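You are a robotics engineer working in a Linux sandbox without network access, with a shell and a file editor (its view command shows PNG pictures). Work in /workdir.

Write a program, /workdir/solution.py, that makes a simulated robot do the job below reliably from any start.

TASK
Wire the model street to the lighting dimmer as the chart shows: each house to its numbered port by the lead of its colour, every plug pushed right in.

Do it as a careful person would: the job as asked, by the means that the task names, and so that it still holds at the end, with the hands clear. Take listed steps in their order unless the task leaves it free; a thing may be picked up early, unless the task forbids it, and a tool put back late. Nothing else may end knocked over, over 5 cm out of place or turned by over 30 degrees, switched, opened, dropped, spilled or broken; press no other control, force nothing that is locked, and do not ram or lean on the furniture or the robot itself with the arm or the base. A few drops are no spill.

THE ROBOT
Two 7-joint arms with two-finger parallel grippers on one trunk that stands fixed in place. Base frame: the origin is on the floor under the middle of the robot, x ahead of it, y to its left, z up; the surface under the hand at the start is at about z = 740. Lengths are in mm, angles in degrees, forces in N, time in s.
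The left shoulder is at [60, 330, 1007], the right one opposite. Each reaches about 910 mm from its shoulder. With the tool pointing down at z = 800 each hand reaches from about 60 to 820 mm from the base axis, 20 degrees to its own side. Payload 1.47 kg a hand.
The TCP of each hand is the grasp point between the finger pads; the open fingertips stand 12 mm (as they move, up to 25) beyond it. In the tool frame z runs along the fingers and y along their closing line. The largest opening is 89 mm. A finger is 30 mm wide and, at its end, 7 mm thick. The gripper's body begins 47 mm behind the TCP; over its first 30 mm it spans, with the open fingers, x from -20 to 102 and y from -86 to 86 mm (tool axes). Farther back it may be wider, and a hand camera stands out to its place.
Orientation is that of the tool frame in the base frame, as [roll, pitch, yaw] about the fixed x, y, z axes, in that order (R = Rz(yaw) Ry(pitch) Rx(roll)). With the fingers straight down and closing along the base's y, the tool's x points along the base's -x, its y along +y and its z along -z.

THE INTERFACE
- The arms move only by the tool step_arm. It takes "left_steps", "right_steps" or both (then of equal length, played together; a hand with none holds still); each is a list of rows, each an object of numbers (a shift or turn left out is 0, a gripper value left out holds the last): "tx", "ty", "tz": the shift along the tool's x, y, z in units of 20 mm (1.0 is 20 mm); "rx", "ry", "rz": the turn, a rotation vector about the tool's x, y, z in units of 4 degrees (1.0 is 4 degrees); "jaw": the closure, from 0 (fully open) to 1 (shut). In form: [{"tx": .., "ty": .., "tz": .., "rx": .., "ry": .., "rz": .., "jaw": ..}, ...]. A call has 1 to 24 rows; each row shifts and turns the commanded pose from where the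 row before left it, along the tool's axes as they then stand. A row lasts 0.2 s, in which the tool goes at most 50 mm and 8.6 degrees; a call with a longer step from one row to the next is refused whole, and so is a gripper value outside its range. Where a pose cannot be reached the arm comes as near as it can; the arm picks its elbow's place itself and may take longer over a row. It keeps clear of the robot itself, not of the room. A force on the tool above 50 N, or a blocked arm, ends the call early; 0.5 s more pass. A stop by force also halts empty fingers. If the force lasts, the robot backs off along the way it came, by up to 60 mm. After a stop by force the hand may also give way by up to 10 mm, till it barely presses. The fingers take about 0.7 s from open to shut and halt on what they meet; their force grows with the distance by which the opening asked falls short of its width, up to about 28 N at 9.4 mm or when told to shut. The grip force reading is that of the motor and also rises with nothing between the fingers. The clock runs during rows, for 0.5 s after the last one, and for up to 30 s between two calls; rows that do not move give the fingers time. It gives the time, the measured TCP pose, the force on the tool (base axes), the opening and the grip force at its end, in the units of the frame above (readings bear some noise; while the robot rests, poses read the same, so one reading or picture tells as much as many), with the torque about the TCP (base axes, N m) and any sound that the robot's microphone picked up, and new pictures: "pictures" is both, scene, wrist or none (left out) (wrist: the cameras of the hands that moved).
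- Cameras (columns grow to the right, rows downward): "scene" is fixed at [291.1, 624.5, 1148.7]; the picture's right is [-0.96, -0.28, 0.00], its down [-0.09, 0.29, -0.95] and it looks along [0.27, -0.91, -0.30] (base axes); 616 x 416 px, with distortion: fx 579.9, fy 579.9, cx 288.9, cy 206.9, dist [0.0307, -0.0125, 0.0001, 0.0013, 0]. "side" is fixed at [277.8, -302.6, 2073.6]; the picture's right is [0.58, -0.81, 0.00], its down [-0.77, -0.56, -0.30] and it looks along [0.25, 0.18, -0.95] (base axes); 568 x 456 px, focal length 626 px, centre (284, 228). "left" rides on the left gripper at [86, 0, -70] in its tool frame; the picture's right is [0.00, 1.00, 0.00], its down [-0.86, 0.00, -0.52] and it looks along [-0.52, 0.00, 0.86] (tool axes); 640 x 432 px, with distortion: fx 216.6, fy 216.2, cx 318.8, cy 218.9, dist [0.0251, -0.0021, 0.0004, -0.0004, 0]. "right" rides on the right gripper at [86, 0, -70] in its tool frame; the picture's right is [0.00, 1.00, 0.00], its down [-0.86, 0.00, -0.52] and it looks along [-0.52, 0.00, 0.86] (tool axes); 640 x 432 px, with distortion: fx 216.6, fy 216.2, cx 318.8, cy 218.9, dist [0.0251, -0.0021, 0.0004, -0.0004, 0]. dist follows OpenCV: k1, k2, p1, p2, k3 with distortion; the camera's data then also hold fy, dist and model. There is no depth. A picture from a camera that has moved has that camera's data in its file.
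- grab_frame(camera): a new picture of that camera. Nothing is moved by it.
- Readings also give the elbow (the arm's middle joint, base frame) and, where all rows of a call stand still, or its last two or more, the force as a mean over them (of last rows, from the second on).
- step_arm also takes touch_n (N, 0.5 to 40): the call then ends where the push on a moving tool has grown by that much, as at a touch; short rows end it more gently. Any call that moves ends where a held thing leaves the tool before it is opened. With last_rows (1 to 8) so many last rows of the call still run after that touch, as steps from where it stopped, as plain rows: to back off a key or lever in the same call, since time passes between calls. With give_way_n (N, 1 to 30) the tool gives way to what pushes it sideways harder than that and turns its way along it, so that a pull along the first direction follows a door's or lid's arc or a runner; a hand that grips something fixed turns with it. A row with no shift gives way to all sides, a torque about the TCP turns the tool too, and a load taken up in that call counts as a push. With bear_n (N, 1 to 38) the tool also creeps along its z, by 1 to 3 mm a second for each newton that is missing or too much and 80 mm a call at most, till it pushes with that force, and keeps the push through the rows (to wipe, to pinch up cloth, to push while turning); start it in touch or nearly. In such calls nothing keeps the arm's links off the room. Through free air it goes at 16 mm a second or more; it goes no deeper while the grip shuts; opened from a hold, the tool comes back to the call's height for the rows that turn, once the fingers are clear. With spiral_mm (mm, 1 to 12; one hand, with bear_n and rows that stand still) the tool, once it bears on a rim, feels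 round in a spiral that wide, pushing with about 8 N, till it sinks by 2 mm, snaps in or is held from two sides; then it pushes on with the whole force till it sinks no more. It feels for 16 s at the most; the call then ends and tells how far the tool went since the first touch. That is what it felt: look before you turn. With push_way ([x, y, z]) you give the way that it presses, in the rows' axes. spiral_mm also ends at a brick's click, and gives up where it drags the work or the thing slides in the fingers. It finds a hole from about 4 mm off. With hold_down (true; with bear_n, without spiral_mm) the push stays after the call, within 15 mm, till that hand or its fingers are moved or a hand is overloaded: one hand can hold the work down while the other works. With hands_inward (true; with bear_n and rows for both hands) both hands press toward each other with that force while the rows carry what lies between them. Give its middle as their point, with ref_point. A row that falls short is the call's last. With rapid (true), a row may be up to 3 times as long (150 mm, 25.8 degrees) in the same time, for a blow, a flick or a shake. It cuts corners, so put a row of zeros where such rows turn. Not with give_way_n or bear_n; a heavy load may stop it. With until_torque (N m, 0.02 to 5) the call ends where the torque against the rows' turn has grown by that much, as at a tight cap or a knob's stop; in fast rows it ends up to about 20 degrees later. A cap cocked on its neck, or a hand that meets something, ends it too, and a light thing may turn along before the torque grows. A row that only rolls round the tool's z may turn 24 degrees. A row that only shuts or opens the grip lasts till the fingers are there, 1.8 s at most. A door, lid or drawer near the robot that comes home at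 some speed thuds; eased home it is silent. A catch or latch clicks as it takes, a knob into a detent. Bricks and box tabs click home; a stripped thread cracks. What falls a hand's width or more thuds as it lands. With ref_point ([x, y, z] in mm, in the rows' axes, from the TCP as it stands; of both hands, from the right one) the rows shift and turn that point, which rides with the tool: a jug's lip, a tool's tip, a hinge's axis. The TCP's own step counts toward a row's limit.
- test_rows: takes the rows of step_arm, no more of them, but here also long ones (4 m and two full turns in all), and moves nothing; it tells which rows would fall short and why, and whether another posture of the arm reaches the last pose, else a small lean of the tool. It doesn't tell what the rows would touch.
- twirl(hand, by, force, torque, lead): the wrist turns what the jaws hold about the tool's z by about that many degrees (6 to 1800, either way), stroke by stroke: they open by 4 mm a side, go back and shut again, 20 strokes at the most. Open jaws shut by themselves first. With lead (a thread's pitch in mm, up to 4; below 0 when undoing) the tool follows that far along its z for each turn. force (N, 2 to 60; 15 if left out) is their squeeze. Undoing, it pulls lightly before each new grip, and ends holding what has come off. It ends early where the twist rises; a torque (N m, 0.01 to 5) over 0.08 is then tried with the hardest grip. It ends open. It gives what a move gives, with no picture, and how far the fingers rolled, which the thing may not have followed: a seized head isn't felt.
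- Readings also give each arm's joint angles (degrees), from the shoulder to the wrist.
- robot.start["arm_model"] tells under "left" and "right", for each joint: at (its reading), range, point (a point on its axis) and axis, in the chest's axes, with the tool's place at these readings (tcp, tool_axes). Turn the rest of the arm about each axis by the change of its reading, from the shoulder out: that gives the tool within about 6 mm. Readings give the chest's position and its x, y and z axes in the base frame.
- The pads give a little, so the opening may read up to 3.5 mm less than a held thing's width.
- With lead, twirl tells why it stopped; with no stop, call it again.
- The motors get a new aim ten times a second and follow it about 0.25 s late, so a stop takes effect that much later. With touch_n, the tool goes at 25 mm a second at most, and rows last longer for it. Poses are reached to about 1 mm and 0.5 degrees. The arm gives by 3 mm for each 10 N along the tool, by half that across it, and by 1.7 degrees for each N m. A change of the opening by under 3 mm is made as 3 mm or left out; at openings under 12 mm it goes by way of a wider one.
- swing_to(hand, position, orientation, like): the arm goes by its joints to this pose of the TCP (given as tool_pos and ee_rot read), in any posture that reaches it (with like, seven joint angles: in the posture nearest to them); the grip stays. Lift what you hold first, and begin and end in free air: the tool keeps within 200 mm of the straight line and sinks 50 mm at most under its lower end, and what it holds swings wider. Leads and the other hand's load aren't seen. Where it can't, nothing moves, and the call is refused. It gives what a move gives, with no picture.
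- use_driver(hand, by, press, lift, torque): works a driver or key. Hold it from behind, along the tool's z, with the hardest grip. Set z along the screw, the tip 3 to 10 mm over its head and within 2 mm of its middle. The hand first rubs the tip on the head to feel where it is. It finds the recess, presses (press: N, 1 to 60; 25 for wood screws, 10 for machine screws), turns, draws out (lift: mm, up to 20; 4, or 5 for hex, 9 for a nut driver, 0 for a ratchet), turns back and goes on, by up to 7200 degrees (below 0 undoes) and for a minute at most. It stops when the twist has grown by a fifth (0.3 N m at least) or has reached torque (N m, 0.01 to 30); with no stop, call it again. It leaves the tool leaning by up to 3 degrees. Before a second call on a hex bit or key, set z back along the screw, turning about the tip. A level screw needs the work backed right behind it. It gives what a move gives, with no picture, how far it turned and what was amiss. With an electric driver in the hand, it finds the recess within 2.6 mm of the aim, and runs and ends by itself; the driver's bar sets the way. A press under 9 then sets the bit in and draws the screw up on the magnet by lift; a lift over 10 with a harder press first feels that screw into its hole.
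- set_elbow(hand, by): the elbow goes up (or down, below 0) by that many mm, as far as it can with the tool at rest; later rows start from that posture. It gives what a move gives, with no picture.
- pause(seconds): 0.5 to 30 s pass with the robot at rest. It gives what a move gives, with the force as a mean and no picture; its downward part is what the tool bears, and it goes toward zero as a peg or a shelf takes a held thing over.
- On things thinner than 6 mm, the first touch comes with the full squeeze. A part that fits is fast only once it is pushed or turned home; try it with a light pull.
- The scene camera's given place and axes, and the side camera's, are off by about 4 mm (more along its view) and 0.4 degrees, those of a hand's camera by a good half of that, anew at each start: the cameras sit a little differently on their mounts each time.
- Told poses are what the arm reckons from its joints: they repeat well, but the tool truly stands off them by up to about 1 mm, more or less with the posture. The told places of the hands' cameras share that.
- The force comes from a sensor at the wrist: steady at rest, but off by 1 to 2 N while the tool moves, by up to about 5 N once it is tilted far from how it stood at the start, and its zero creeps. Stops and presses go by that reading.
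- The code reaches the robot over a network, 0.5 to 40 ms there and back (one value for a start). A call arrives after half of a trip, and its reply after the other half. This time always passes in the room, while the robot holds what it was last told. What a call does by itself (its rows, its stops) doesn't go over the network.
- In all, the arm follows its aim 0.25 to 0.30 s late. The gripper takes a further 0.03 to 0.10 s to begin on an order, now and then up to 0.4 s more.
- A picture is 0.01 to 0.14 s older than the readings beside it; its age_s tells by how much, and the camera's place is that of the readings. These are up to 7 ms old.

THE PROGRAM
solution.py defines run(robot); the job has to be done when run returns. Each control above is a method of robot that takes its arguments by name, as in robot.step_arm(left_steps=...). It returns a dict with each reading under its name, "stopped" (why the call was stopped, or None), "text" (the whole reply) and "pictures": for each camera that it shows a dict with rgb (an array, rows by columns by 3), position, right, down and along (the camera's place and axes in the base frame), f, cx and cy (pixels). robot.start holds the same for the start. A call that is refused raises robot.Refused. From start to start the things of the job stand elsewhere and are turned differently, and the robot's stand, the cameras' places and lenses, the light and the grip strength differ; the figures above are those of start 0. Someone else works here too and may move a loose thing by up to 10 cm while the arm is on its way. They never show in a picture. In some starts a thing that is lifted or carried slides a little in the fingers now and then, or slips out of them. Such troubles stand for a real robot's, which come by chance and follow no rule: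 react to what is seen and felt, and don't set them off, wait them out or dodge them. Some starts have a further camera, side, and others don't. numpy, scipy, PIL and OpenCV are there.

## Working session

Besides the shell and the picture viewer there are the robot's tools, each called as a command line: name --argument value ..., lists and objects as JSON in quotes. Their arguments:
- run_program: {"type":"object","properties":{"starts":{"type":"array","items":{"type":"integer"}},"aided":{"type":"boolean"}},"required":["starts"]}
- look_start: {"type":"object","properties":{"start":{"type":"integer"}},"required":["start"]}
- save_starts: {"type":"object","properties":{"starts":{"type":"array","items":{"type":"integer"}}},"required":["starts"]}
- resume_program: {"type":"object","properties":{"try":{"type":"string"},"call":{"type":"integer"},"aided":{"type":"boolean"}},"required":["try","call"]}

Start 0 reads:
time_s: 0.0
left_tool_pos: [458.2, 64.2, 1015.2]
left_ee_rot: [180.0, 0.0, 179.9]
left_wrist_force: [0.0, 0.0, 0.0]
left_torque: [0.0, 0.0, 0.0]
left_opening: 88.7
left_grasp_force: 0.1
left_joint angles: [27.4, 0.3, 6.4, 108.7, 0.0, 71.1, -146.3]
left_elbow: [104.8, 300.0, 1299.9]
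right_tool_pos: [410.4, -329.6, 1036.0]
right_ee_rot: [-180.0, 0.0, -180.0]
right_wrist_force: [0.0, 0.0, 0.0]
right_torque: [0.0, 0.0, 0.0]
right_opening: 88.7
right_grasp_force: 0.1
right_joint angles: [-51.5, -34.9, 39.8, 128.7, 21.8, 80.2, 159.0]
right_elbow: [3.0, -203.9, 1269.9]
chest position: [-0.0, 0.0, 1006.9]
chest axes: [[1.0, 0.0, 0.0], [0.0, 1.0, 0.0], [0.0, 0.0, 1.0]]
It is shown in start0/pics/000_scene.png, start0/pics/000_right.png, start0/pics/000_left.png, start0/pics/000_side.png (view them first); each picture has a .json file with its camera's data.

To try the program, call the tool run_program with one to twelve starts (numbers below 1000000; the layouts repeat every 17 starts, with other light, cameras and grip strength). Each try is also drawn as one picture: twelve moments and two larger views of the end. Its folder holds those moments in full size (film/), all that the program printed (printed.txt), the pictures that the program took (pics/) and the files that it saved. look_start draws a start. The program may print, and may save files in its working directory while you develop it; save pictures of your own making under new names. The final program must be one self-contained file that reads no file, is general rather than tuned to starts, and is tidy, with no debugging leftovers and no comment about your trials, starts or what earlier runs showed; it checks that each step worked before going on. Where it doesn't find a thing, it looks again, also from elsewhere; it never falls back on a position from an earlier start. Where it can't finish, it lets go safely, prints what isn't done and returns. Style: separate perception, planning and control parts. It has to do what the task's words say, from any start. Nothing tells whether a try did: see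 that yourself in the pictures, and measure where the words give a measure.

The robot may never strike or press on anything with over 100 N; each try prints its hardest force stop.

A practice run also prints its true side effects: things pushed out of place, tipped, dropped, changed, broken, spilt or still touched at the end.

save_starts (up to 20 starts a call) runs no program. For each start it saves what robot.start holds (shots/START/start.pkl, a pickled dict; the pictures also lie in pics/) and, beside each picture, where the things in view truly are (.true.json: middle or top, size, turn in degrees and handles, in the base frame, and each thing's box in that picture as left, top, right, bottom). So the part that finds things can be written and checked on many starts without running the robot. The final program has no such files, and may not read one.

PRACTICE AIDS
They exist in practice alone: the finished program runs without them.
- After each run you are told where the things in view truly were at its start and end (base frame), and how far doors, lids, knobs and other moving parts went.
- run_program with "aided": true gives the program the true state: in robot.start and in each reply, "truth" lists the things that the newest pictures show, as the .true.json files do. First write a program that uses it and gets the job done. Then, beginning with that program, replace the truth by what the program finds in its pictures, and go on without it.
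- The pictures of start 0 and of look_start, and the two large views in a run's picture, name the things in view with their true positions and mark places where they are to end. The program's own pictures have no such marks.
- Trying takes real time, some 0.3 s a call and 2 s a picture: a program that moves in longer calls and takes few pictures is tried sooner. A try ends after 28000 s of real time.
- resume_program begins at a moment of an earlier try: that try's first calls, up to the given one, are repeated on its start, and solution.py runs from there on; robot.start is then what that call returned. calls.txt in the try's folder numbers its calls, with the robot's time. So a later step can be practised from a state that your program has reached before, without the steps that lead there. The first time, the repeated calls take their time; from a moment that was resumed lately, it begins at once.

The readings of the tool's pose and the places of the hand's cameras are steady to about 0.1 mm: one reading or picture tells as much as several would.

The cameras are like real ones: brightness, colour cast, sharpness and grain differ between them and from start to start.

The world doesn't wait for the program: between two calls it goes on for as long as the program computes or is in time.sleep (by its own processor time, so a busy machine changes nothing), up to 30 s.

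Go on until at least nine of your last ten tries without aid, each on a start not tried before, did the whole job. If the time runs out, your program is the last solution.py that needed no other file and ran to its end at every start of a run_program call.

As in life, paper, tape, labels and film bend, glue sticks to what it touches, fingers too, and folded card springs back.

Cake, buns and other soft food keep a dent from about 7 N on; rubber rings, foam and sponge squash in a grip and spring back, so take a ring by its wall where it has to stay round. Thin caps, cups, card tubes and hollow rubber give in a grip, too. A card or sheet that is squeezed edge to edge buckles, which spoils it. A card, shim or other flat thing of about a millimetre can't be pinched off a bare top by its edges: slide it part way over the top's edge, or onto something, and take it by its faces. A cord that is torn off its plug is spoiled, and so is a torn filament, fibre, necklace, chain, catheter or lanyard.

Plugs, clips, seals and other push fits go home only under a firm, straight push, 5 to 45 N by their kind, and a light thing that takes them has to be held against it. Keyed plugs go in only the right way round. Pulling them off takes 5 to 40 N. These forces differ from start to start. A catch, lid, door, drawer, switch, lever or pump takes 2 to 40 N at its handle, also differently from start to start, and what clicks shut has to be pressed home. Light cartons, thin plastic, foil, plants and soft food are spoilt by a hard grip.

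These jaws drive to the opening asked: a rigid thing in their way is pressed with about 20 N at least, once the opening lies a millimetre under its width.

```bash
cd /workdir; ls -laR . | head -50; cat start0/pics/*.json; nproc; free -g; python3 -c "import cv2, scipy, numpy; print(cv2.__version__, scipy.__version__, numpy.__version__)"; pip list 2>/dev/null
```

```text
.:
total 16
drwxr-xr-x  4 agent agent 4096 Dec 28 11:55 .
drwxr-xr-x 22 root  root  4096 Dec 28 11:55 ..
drwxr-xr-x  2 agent agent 4096 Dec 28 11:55 pics
drwxr-xr-x  3 agent agent 4096 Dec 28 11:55 start0

./pics:
total 8
drwxr-xr-x 2 agent agent 4096 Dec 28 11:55 .
drwxr-xr-x 4 agent agent 4096 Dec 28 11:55 ..

./start0:
total 12
drwxr-xr-x 3 agent agent 4096 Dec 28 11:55 .
drwxr-xr-x 4 agent agent 4096 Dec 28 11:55 ..
drwxr-xr-x 2 agent agent 4096 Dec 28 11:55 pics

./start0/pics:
total 1480
drwxr-xr-x 2 agent agent   4096 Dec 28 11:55 .
drwxr-xr-x 3 agent agent   4096 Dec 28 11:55 ..
-rw-r--r-- 1 agent agent    271 Jan  1  1970 000_left.json
-rw-r--r-- 1 agent agent 335101 Jan  1  1970 000_left.png
-rw-r--r-- 1 agent agent    274 Jan  1  1970 000_right.json
-rw-r--r-- 1 agent agent 428825 Jan  1  1970 000_right.png
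-rw-r--r-- 1 agent agent    273 Jan  1  1970 000_scene.json
-rw-r--r-- 1 agent agent 361318 Jan  1  1970 000_scene.png
-rw-r--r-- 1 agent agent    195 Jan  1  1970 000_side.json
-rw-r--r-- 1 agent agent 360289 Jan  1  1970 000_side.png
{"position": [371.9, 64.5, 1085.1], "right": [0.0027, 1.0, -0.0001], "down": [0.8566, -0.0022, 0.516], "along": [0.516, -0.0014, -0.8566], "f": 216.6, "cx": 318.8, "cy": 218.9, "fy": 216.2, "dist": [0.0251, -0.0021, 0.0004, -0.0004, 0], "model": "radial", "age_s": 0.035}{"position": [324.8, -328.5, 1105.8], "right": [0.0009, 1.0, 0.0003], "down": [0.8563, -0.0009, 0.5164], "along": [0.5164, -0.0003, -0.8563], "f": 216.6, "cx": 318.8, "cy": 218.9, "fy": 216.2, "dist": [0.0251, -0.0021, 0.0004, -0.0004, 0], "model": "radial", "age_s": 0.033}{"position": [291.1, 624.5, 1148.7], "right": [-0.9588, -0.284, 0.0], "down": [-0.0859, 0.2898, -0.9532], "along": [0.2707, -0.914, -0.3023], "f": 579.9, "cx": 288.9, "cy": 206.9, "fy": 579.9, "dist": [0.0307, -0.0125, 0.0001, 0.0013, 0], "model": "radial", "age_s": 0.085}{"position": [277.8, -302.6, 2073.6], "right": [0.5843, -0.8115, 0.0], "down": [-0.7734, -0.5569, -0.3029], "along": [0.2458, 0.177, -0.953], "f": 626.4, "cx": 284.0, "cy": 228.0, "age_s": 0.096}2
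               total        used        free      shared  buff/cache   available
Mem:               3           0           3           0           0           3
Swap:              0           0           0
4.12.0 1.16.1 2.3.5
```

View /workdir/start0/pics/000_scene.png

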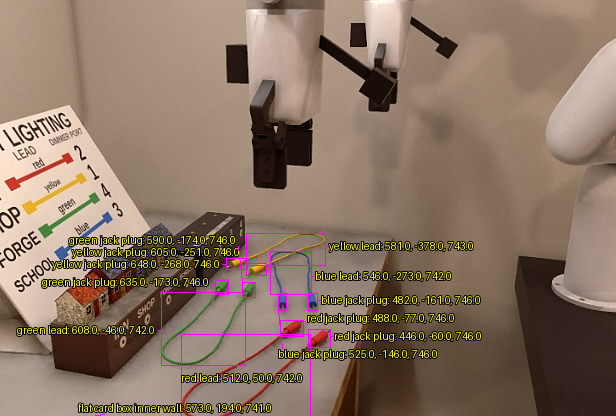

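View /workdir/start0/pics/000_right.png

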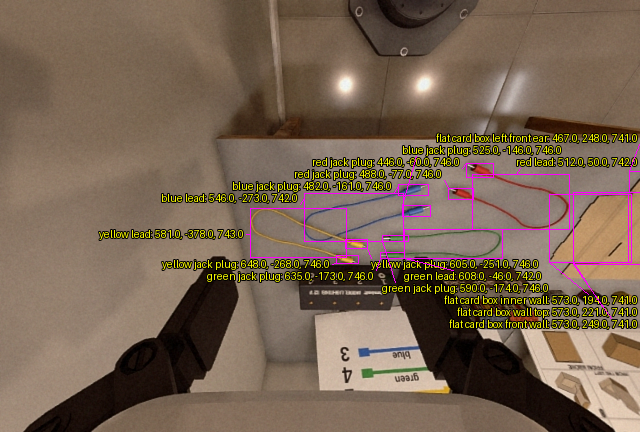

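View /workdir/start0/pics/000_left.png

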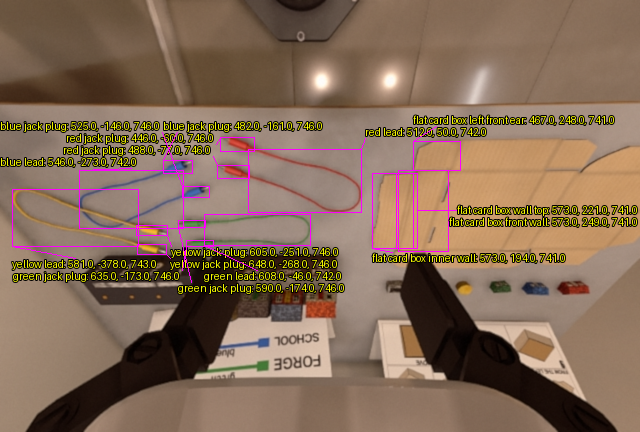

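View /workdir/start0/pics/000_side.png

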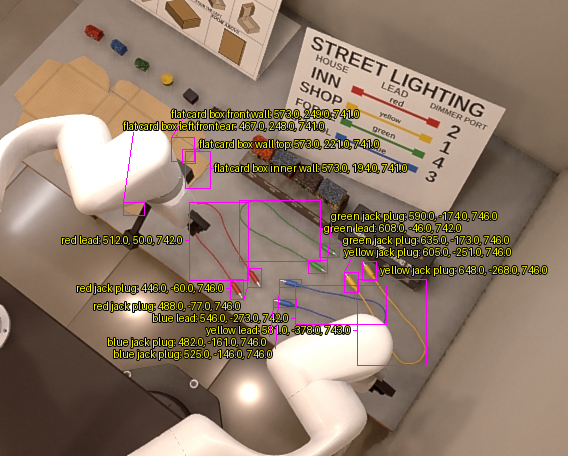

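save_starts --starts '[0,1,2,3,4,5,6,7,8,9,10,11,12,13,14,15,16]'

```text
shots/0: start.pkl, pics/000_scene.true.json, pics/000_right.true.json, pics/000_left.true.json, pics/000_side.true.json
shots/1: start.pkl, pics/000_scene.true.json, pics/000_right.true.json, pics/000_left.true.json, pics/000_side.true.json
shots/2: start.pkl, pics/000_scene.true.json, pics/000_right.true.json, pics/000_left.true.json, pics/000_side.true.json
shots/3: start.pkl, pics/000_scene.true.json, pics/000_right.true.json, pics/000_left.true.json, pics/000_side.true.json
shots/4: start.pkl, pics/000_scene.true.json, pics/000_right.true.json, pics/000_left.true.json, pics/000_side.true.json
shots/5: start.pkl, pics/000_scene.true.json, pics/000_right.true.json, pics/000_left.true.json, pics/000_side.true.json
shots/6: start.pkl, pics/000_scene.true.json, pics/000_right.true.json, pics/000_left.true.json, pics/000_side.true.json
shots/7: start.pkl, pics/000_scene.true.json, pics/000_right.true.json, pics/000_left.true.json, pics/000_side.true.json
shots/8: start.pkl, pics/000_scene.true.json, pics/000_right.true.json, pics/000_left.true.json, pics/000_side.true.json
shots/9: start.pkl, pics/000_scene.true.json, pics/000_right.true.json, pics/000_left.true.json, pics/000_side.true.json
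shots/10: start.pkl, pics/000_scene.true.json, pics/000_right.true.json, pics/000_left.true.json, pics/000_side.true.json
shots/11: start.pkl, pics/000_scene.true.json, pics/000_right.true.json, pics/000_left.true.json, pics/000_side.true.json
shots/12: start.pkl, pics/000_scene.true.json, pics/000_right.true.json, pics/000_left.true.json, pics/000_side.true.json
shots/13: start.pkl, pics/000_scene.true.json, pics/000_right.true.json, pics/000_left.true.json, pics/000_side.true.json
shots/14: start.pkl, pics/000_scene.true.json, pics/000_right.true.json, pics/000_left.true.json, pics/000_side.true.json
shots/15: start.pkl, pics/000_scene.true.json, pics/000_right.true.json, pics/000_left.true.json, pics/000_side.true.json
shots/16: start.pkl, pics/000_scene.true.json, pics/000_right.true.json, pics/000_left.true.json, pics/000_side.true.json
```

```bash
cd /workdir; ls shots/0 shots/0/pics; cat shots/0/pics/000_side.true.json; echo; python3 -c "
import pickle
d=pickle.load(open('shots/0/start.pkl','rb'))
for k,v in d.items():
    if k=='pictures':
        for c,p in v.items(): print(c,{a:(b.shape if hasattr(b,'shape') and a=='rgb' else b) for a,b in p.items()})
    else: print(k,':',v)
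"
```

```text
shots/0:
pics
start.pkl

shots/0/pics:
000_left.json
000_left.png
000_left.true.json
000_right.json
000_right.png
000_right.true.json
000_scene.json
000_scene.png
000_scene.true.json
000_side.json
000_side.png
000_side.true.json
{"time_s": 0.0, "things": [{"name": "red lead", "centre": [512.0, 50.0, 742.0], "corners": [[454.0, -39.0, 746.0], [497.0, -55.0, 746.0], [563.0, 118.0, 742.0], [521.0, 132.0, 742.0]], "top_z": 746.0, "box": [189, 202, 248, 280]}, {"name": "red jack plug", "centre": [488.0, -77.0, 746.0], "size": [12.0, 12.0, 50.0], "yaw": 159.0, "tilt": 90, "foot_top_z": [740.0, 753.0], "box": [247, 268, 261, 287]}, {"name": "red jack plug", "centre": [446.0, -60.0, 746.0], "size": [12.0, 12.0, 50.0], "yaw": 159.0, "tilt": 90, "foot_top_z": [740.0, 753.0], "box": [230, 279, 243, 299]}, {"name": "yellow lead", "centre": [581.0, -378.0, 743.0], "corners": [[527.0, -442.0, 742.0], [573.0, -461.0, 742.0], [640.0, -289.0, 746.0], [597.0, -272.0, 746.0]], "top_z": 746.0, "box": [357, 279, 426, 365]}, {"name": "yellow jack plug", "centre": [605.0, -251.0, 746.0], "size": [12.0, 12.0, 50.0], "yaw": -21.0, "tilt": 90, "foot_top_z": [739.0, 753.0], "box": [344, 272, 358, 292]}, {"name": "yellow jack plug", "centre": [648.0, -268.0, 746.0], "size": [12.0, 12.0, 50.0], "yaw": -21.0, "tilt": 90, "foot_top_z": [740.0, 752.0], "box": [362, 261, 376, 280]}, {"name": "green lead", "centre": [608.0, -46.0, 742.0], "corners": [[585.0, 37.0, 742.0], [589.0, -151.0, 746.0], [634.0, -150.0, 746.0], [632.0, 33.0, 742.0]], "top_z": 746.0, "box": [239, 200, 320, 261]}, {"name": "green jack plug", "centre": [635.0, -173.0, 746.0], "size": [12.0, 12.0, 50.0], "yaw": -178.0, "tilt": 90, "foot_top_z": [740.0, 752.0], "box": [319, 243, 339, 257]}, {"name": "green jack plug", "centre":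 [590.0, -174.0, 746.0], "size": [12.0, 12.0, 50.0], "yaw": -178.0, "tilt": 90, "foot_top_z": [739.0, 753.0], "box": [308, 260, 327, 273]}, {"name": "blue lead", "centre": [546.0, -273.0, 742.0], "corners": [[490.0, -183.0, 746.0], [552.0, -356.0, 742.0], [597.0, -343.0, 742.0], [533.0, -168.0, 746.0]], "top_z": 746.0, "box": [295, 285, 386, 324]}, {"name": "blue jack plug", "centre": [482.0, -161.0, 746.0], "size": [12.0, 12.0, 50.0], "yaw": 20.0, "tilt": 90, "foot_top_z": [740.0, 752.0], "box": [273, 299, 296, 307]}, {"name": "blue jack plug", "centre": [525.0, -146.0, 746.0], "size": [12.0, 12.0, 50.0], "yaw": 20.0, "tilt": 90, "foot_top_z": [740.0, 753.0], "box": [279, 279, 301, 287]}, {"name": "flat card box inner wall", "centre": [573.0, 194.0, 741.0], "handles": [[573.0, 178.0, 741.0]], "moves": "turns", "axis": [-1.0, 0.0, 0.0], "pivot": [573.0, 218.0, 741.0], "now": 0.0, "shut_open": [90.0, 0.0], "box": [185, 151, 210, 188]}, {"name": "flat card box left front ear", "centre": [467.0, 248.0, 741.0], "handles": [[477.0, 225.0, 741.0]], "moves": "turns", "axis": [-1.0, 0.0, 0.0], "pivot": [466.0, 277.0, 741.0], "now": -0.0, "shut_open": [90.0, 0.0], "box": [123, 202, 144, 215]}, {"name": "flat card box wall top", "centre": [573.0, 221.0, 741.0], "moves": "turns", "axis": [-1.0, 0.0, 0.0], "pivot": [573.0, 225.0, 741.0], "now": -0.0, "shut_open": [90.0, 0.0], "box": [182, 149, 195, 163]}, {"name": "flat card box front wall", "centre": [573.0, 249.0, 741.0], "moves": "turns", "axis": [-1.0, 0.0, 0.0], "pivot": [573.0, 274.0, 741.0], "now": -0.0, "shut_open": [90.0, 0.0], "box": [171, 137, 194, 161]}]}
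stopped : None
text : time_s: 0.0
left_tool_pos: [458.2, 64.2, 1015.2]
left_ee_rot: [180.0, 0.0, 179.9]
left_wrist_force: [0.0, 0.0, 0.0]
left_torque: [0.0, 0.0, 0.0]
left_opening: 88.7
left_grasp_force: 0.1
left_joint angles: [27.4, 0.3, 6.4, 108.7, 0.0, 71.1, -146.3]
left_elbow: [104.8, 300.0, 1299.9]
right_tool_pos: [410.4, -329.6, 1036.0]
right_ee_rot: [-180.0, 0.0, -180.0]
right_wrist_force: [0.0, 0.0, 0.0]
right_torque: [0.0, 0.0, 0.0]
right_opening: 88.7
right_grasp_force: 0.1
right_joint angles: [-51.5, -34.9, 39.8, 128.7, 21.8, 80.2, 159.0]
right_elbow: [3.0, -203.9, 1269.9]
chest position: [-0.0, 0.0, 1006.9]
chest axes: [[1.0, 0.0, 0.0], [0.0, 1.0, 0.0], [0.0, 0.0, 1.0]]
time_s : 0.0
left_tool_pos : [458.2, 64.2, 1015.2]
left_ee_rot : [180.0, 0.0, 179.9]
left_wrist_force : [0.0, 0.0, 0.0]
left_torque : [0.0, 0.0, 0.0]
left_opening : 88.7
left_grasp_force : 0.1
left_joint angles : [27.4, 0.3, 6.4, 108.7, 0.0, 71.1, -146.3]
left_elbow : [104.8, 300.0, 1299.9]
right_tool_pos : [410.4, -329.6, 1036.0]
right_ee_rot : [-180.0, 0.0, -180.0]
right_wrist_force : [0.0, 0.0, 0.0]
right_torque : [0.0, 0.0, 0.0]
right_opening : 88.7
right_grasp_force : 0.1
right_joint angles : [-51.5, -34.9, 39.8, 128.7, 21.8, 80.2, 159.0]
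right_elbow : [3.0, -203.9, 1269.9]
chest position : [-0.0, 0.0, 1006.9]
chest axes : [[1.0, 0.0, 0.0], [0.0, 1.0, 0.0], [0.0, 0.0, 1.0]]
scene {'position': array([ 291.1,  624.5, 1148.7]), 'right': array([-0.9588, -0.284 ,  0.    ]), 'down': array([-0.0859,  0.2898, -0.9532]), 'along': array([ 0.2707, -0.914 , -0.3023]), 'f': 579.9, 'cx': 288.9, 'cy': 206.9, 'fy': 579.9, 'dist': array([ 0.0307, -0.0125,  0.0001,  0.0013,  0.    ]), 'model': 'radial', 'age_s': 0.085, 'rgb': (416, 616, 3)}
right {'position': array([ 324.8, -328.5, 1105.8]), 'right': array([9.e-04, 1.e+00, 3.e-04]), 'down': array([ 0.8563, -0.0009,  0.5164]), 'along': array([ 5.164e-01, -3.000e-04, -8.563e-01]), 'f': 216.6, 'cx': 318.8, 'cy': 218.9, 'fy': 216.2, 'dist': array([ 0.0251, -0.0021,  0.0004, -0.0004,  0.    ]), 'model': 'radial', 'age_s': 0.033, 'rgb': (432, 640, 3)}
left {'position': array([ 371.9,   64.5, 1085.1]), 'right': array([ 2.7e-03,  1.0e+00, -1.0e-04]), 'down': array([ 0.8566, -0.0022,  0.516 ]), 'along': array([ 0.516 , -0.0014, -0.8566]), 'f': 216.6, 'cx': 318.8, 'cy': 218.9, 'fy': 216.2, 'dist': array([ 0.0251, -0.0021,  0.0004, -0.0004,  0.    ]), 'model': 'radial', 'age_s': 0.035, 'rgb': (432, 640, 3)}
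side {'position': array([ 277.8, -302.6, 2073.6]), 'right': array([ 0.5843, -0.8115,  0.    ]), 'down': array([-0.7734, -0.5569, -0.3029]), 'along': array([ 0.2458,  0.177 , -0.953 ]), 'f': 626.4, 'cx': 284.0, 'cy': 228.0, 'age_s': 0.096, 'rgb': (456, 568, 3)}
arm_model : {'left': {'at': [27.36, 0.27, 6.4, 108.65, -0.02, 71.1, -146.32], 'range': [[-175.0, 175.0], [-116.0, 118.0], [-175.0, 175.0], [-3.0, 181.0], [-175.0, 175.0], [-95.0, 178.0], [-175.0, 175.0]], 'point': [[60.0, 330.0, 0.0], [60.0, 330.0, 0.0], [61.2, 329.4, 293.0], [104.9, 300.2, 292.7], [395.1, 106.2, 255.0], [395.1, 106.2, 255.0], [458.3, 64.0, 158.0]], 'axis': [[0.0, 0.0, -1.0], [0.4595, 0.8882, 0.0], [-0.0042, 0.0022, -1.0], [0.5556, 0.8314, -0.0005], [-0.7864, 0.5257, 0.3243], [0.5557, 0.8314, -0.0003], [0.0005, 0.0, 1.0]], 'slides': [False, False, False, False, False, False, False], 'tcp': [458.2, 64.0, 8.2], 'tool_axes': [[-1.0, 0.0014, 0.0005], [0.0014, 1.0, 0.0], [-0.0005, 0.0, -1.0]]}, 'right': {'at': [-51.48, -34.86, 39.85, 128.73, 21.83, 80.16, 158.98], 'range': [[-175.0, 175.0], [-116.0, 118.0], [-175.0, 175.0], [-3.0, 181.0], [-175.0, 175.0], [-95.0, 178.0], [-175.0, 175.0]], 'point': [[60.0, -330.0, 0.0], [60.0, -330.0, 0.0], [-44.3, -199.0, 240.4], [2.6, -203.9, 263.5], [339.5, -302.3, 275.8], [339.5, -302.3, 275.8], [410.4, -329.5, 178.8]], 'axis': [[0.0, 0.0, 1.0], [0.7824, 0.6228, 0.0], [-0.356, 0.4472, 0.8205], [0.2732, 0.8895, -0.3663], [0.9199, -0.353, -0.171], [0.3583, 0.9336, 0.0001], [0.0, 0.0002, -1.0]], 'slides': [False, False, False, False, False, False, False], 'tcp': [410.4, -329.5, 29.0], 'tool_axes': [[-1.0, -0.0005, 0.0], [-0.0005, 1.0, 0.0002], [0.0, 0.0002, -1.0]]}}
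```

```bash
cd /workdir; mkdir -p v; cat > sheet.py <<'E'
import pickle, cv2, numpy as np, sys
def load(s): return pickle.load(open(f'shots/{s}/start.pkl','rb'))
if __name__=='__main__':
  for g,ss in enumerate([range(0,3),range(3,6),range(6,9),range(9,12),range(12,15),range(15,17)]):
    rows=[]
    for s in ss:
        d=load(s); r=[]
        for c in ['scene','side','left']:
            im=np.zeros((480,640,3),np.uint8)
            if c in d['pictures']:
                a=d['pictures'][c]['rgb'][:480,:640]; im[:a.shape[0],:a.shape[1]]=a[...,::-1]
            cv2.putText(im,f'{s} {c}',(5,20),0,0.7,(0,255,0),2); r.append(im)
        rows.append(np.hstack(r))
    cv2.imwrite(f'v/sheet{g}.png',np.vstack(rows))
  for s in range(17):
    d=load(s); print(s,{c:(p['rgb'].shape,round(p['f'])) for c,p in d['pictures'].items()}, d['left_tool_pos'],d['right_tool_pos'],d['chest position'], d['arm_model']['left']['point'][0])
E
python3 sheet.py
```

```text
0 {'scene': ((416, 616, 3), 580), 'right': ((432, 640, 3), 217), 'left': ((432, 640, 3), 217), 'side': ((456, 568, 3), 626)} [458.2, 64.2, 1015.2] [410.4, -329.6, 1036.0] [-0.0, 0.0, 1006.9] [60.0, 330.0, 0.0]
1 {'scene': ((416, 616, 3), 563), 'right': ((432, 640, 3), 217), 'left': ((432, 640, 3), 217), 'side': ((456, 568, 3), 626)} [457.6, 69.5, 1030.7] [419.8, -389.9, 1025.1] [-0.1, 0.1, 1006.9] [60.0, 330.0, 0.0]
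2 {'scene': ((416, 616, 3), 522), 'right': ((432, 640, 3), 217), 'left': ((432, 640, 3), 217), 'side': ((456, 568, 3), 626)} [462.5, 15.9, 1094.3] [402.7, -322.6, 1048.7] [-0.0, 0.1, 1007.2] [60.0, 330.0, 0.0]
3 {'scene': ((416, 616, 3), 532), 'right': ((432, 640, 3), 217), 'left': ((432, 640, 3), 217), 'side': ((456, 568, 3), 626)} [389.6, 38.0, 1077.4] [469.7, -410.6, 1030.4] [-0.0, 0.0, 1007.0] [60.0, 330.0, 0.0]
4 {'scene': ((416, 616, 3), 555), 'right': ((432, 640, 3), 217), 'left': ((432, 640, 3), 217), 'side': ((456, 568, 3), 493)} [463.0, -0.7, 1096.3] [448.4, -457.8, 1077.4] [0.1, -0.1, 1007.0] [60.0, 330.0, 0.0]
5 {'scene': ((416, 616, 3), 580), 'right': ((432, 640, 3), 217), 'left': ((432, 640, 3), 217), 'side': ((456, 568, 3), 554)} [462.2, 29.0, 1084.5] [392.5, -301.6, 1070.3] [-0.0, -0.1, 1007.1] [60.0, 330.0, 0.0]
6 {'scene': ((416, 616, 3), 580), 'right': ((432, 640, 3), 217), 'left': ((432, 640, 3), 217), 'side': ((456, 568, 3), 626)} [461.9, 30.4, 981.1] [416.0, -398.3, 1070.0] [-0.1, -0.0, 1006.9] [60.0, 330.0, 0.0]
7 {'scene': ((416, 616, 3), 524), 'right': ((432, 640, 3), 217), 'left': ((432, 640, 3), 217), 'side': ((456, 568, 3), 626)} [463.1, 13.9, 1087.4] [475.9, -393.3, 1067.4] [0.1, 0.0, 1007.0] [60.0, 330.0, 0.0]
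8 {'scene': ((416, 616, 3), 520), 'right': ((432, 640, 3), 217), 'left': ((432, 640, 3), 217), 'side': ((456, 568, 3), 626)} [461.7, 18.7, 1056.6] [405.4, -397.9, 1100.3] [0.0, 0.1, 1007.1] [60.0, 330.0, 0.0]
9 {'scene': ((416, 616, 3), 568), 'right': ((432, 640, 3), 217), 'left': ((432, 640, 3), 217), 'side': ((456, 568, 3), 626)} [456.6, 74.9, 1047.9] [401.6, -352.1, 1032.5] [0.1, -0.0, 1007.0] [60.0, 330.0, 0.0]
10 {'scene': ((416, 616, 3), 580), 'right': ((432, 640, 3), 217), 'left': ((432, 640, 3), 217), 'side': ((456, 568, 3), 620)} [459.0, 60.6, 1010.1] [384.0, -371.6, 1069.7] [0.1, 0.2, 1007.0] [60.0, 330.0, 0.0]
11 {'scene': ((416, 616, 3), 546), 'right': ((432, 640, 3), 217), 'left': ((432, 640, 3), 217), 'side': ((456, 568, 3), 626)} [387.3, 57.5, 1078.5] [367.0, -281.8, 1076.9] [-0.0, 0.0, 1007.1] [60.0, 330.0, 0.0]
12 {'scene': ((416, 616, 3), 562), 'right': ((432, 640, 3), 217), 'left': ((432, 640, 3), 217), 'side': ((456, 568, 3), 431)} [458.9, 61.9, 1013.6] [365.9, -283.2, 1078.7] [-0.1, 0.0, 1006.9] [60.0, 330.0, 0.0]
13 {'scene': ((416, 616, 3), 540), 'right': ((432, 640, 3), 217), 'left': ((432, 640, 3), 217), 'side': ((456, 568, 3), 626)} [390.6, 31.9, 1092.0] [425.6, -307.2, 1012.0] [-0.1, 0.0, 1006.8] [60.0, 330.0, 0.0]
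14 {'scene': ((416, 616, 3), 475), 'right': ((432, 640, 3), 217), 'left': ((432, 640, 3), 217), 'side': ((456, 568, 3), 626)} [459.4, 57.5, 1008.2] [404.4, -349.1, 1086.6] [-0.0, 0.1, 1007.1] [60.0, 330.0, 0.0]
15 {'scene': ((416, 616, 3), 580), 'right': ((432, 640, 3), 217), 'left': ((432, 640, 3), 217), 'side': ((456, 568, 3), 626)} [459.1, -58.2, 981.1] [305.3, -392.0, 1009.5] [0.0, 0.1, 1007.0] [60.0, 330.0, 0.0]
16 {'scene': ((416, 616, 3), 580), 'right': ((432, 640, 3), 217), 'left': ((432, 640, 3), 217), 'side': ((456, 568, 3), 455)} [456.6, 76.0, 1016.0] [406.4, -359.5, 1007.9] [0.0, -0.1, 1007.0] [60.0, 330.0, 0.0]
```

View /workdir/v/sheet0.png

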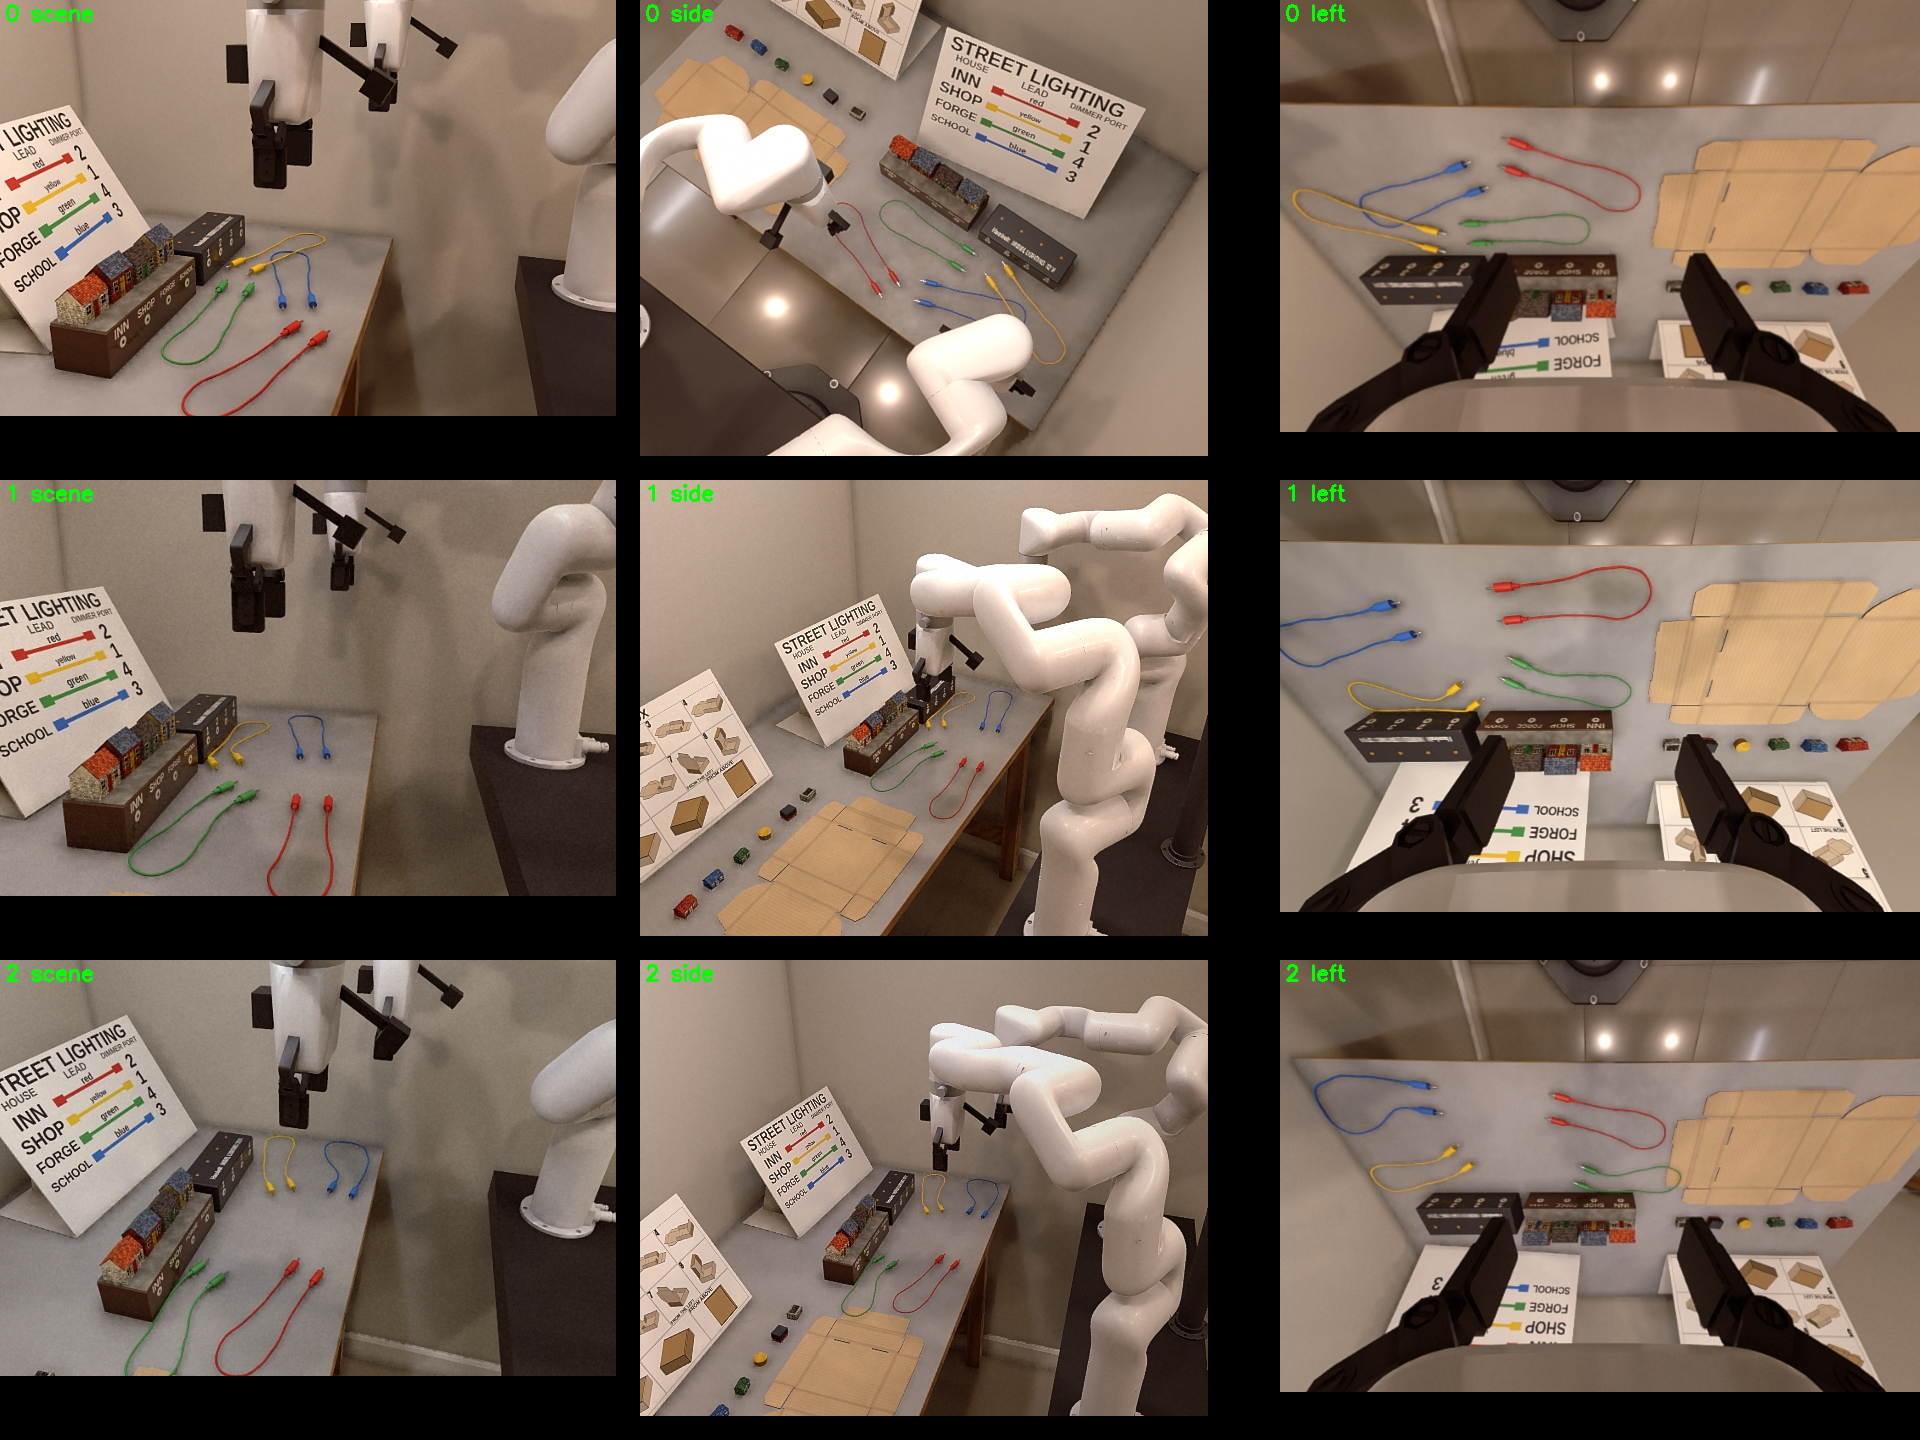

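View /workdir/v/sheet1.png

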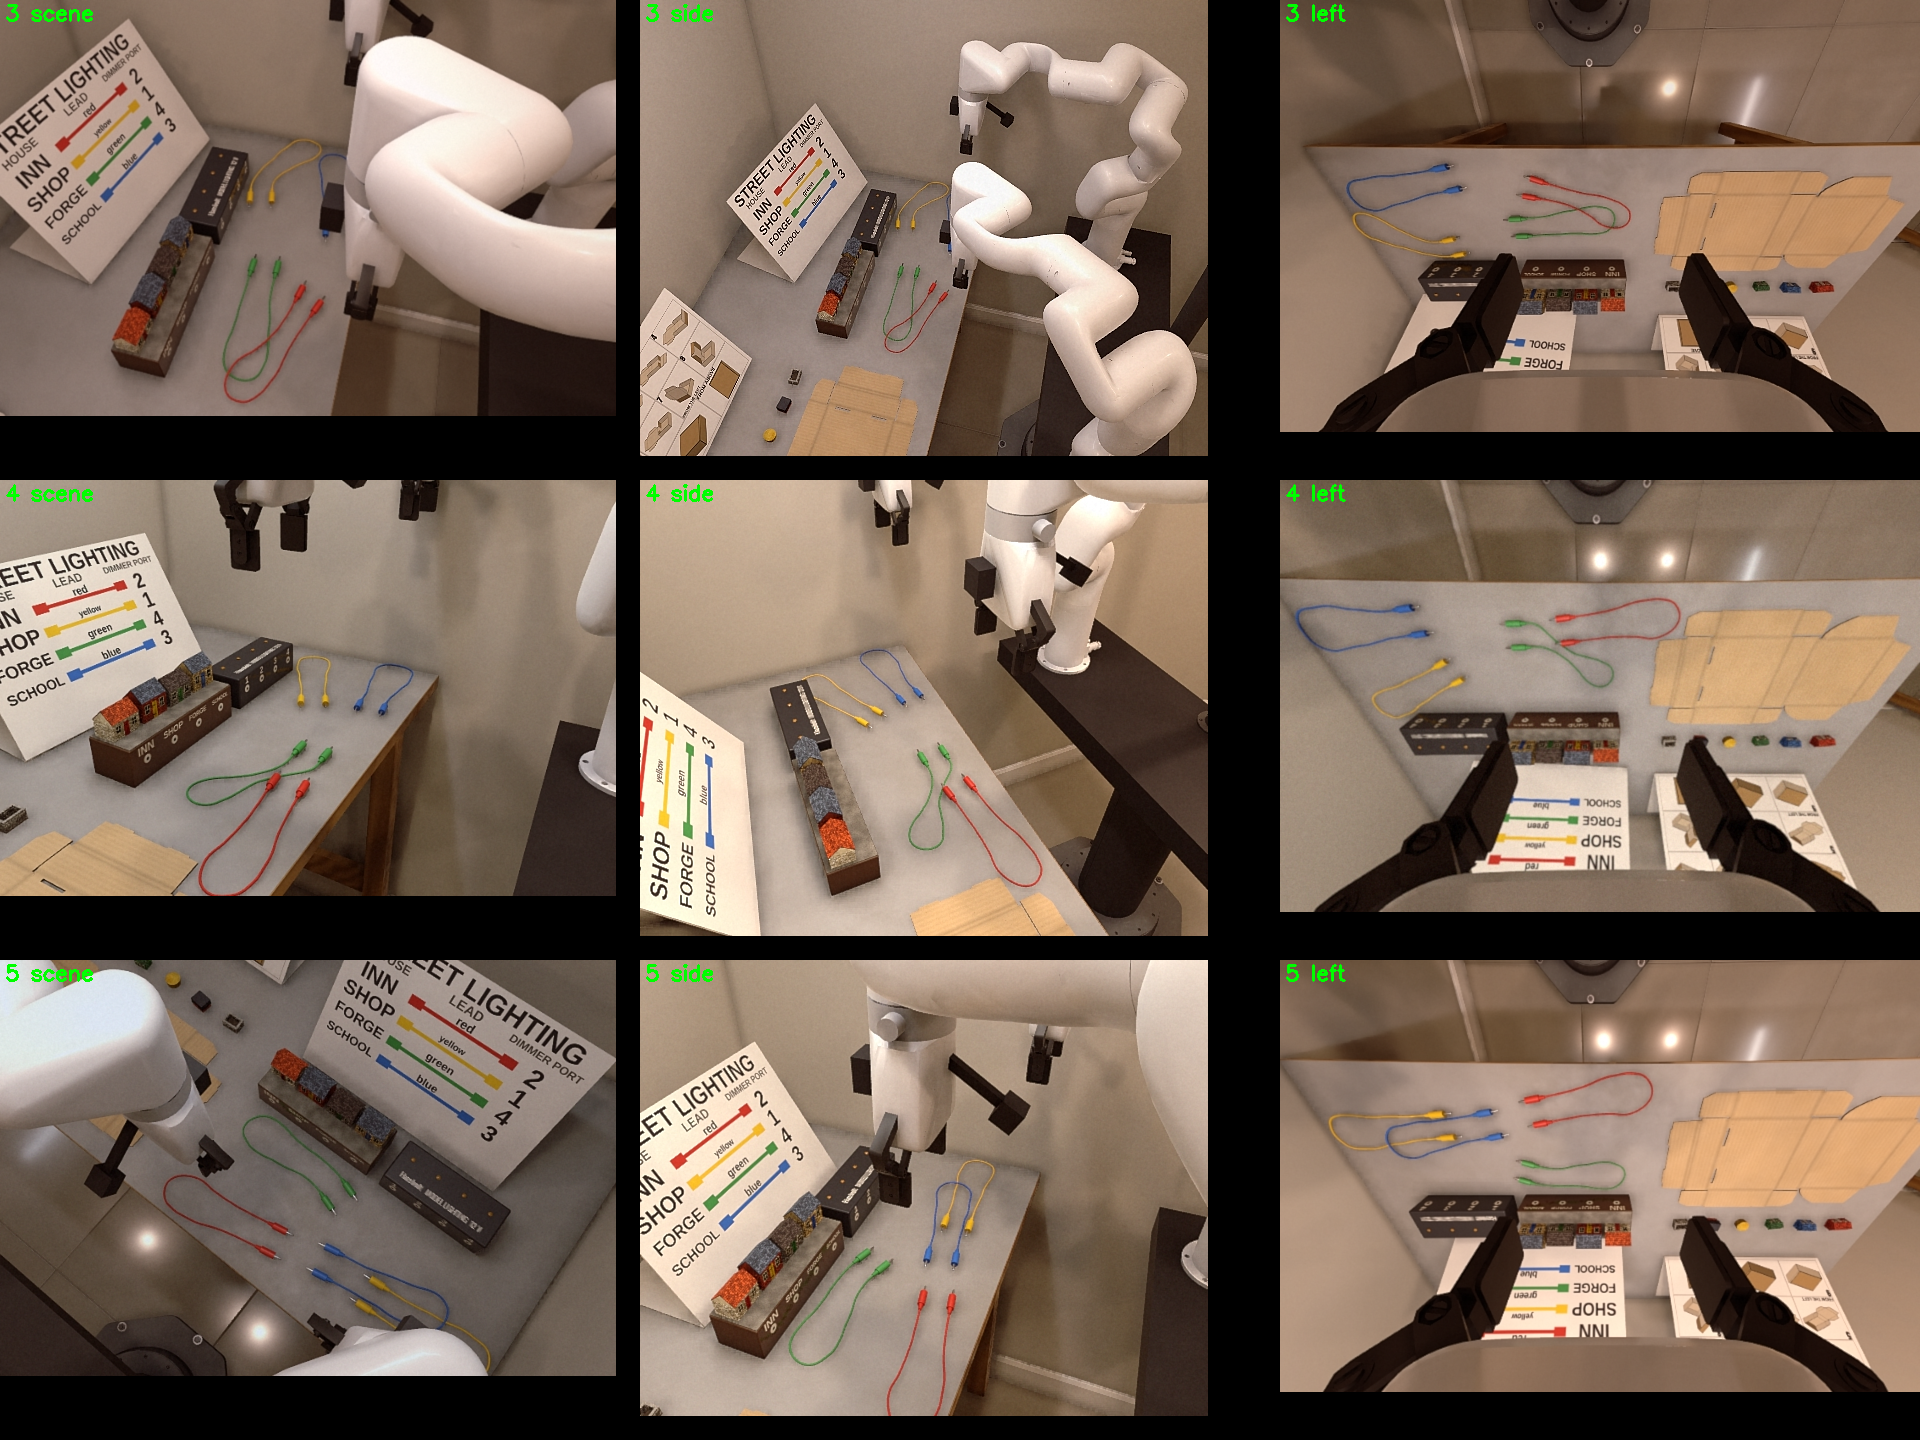

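```bash
cd /workdir; cat > sheet2.py <<'E'
from sheet import *
for g,ss in enumerate([range(6,12),range(12,17)]):
    ims=[]
    for s in ss:
        d=load(s)
        for c in ['scene','left']:
            im=np.zeros((432,640,3),np.uint8)
            a=d['pictures'][c]['rgb'][:432,:640]; im[:a.shape[0],:a.shape[1]]=a[...,::-1]
            cv2.putText(im,f'{s} {c}',(5,20),0,0.7,(0,255,0),2); ims.append(cv2.resize(im,None,fx=.75,fy=.75,interpolation=cv2.INTER_AREA))
    while len(ims)<12: ims.append(ims[0]*0)
    cv2.imwrite(f'v/sheetb{g}.png',np.vstack([np.hstack(ims[i:i+4]) for i in (0,4,8)]))
E
python3 sheet2.py
```

```text
(no output)
```

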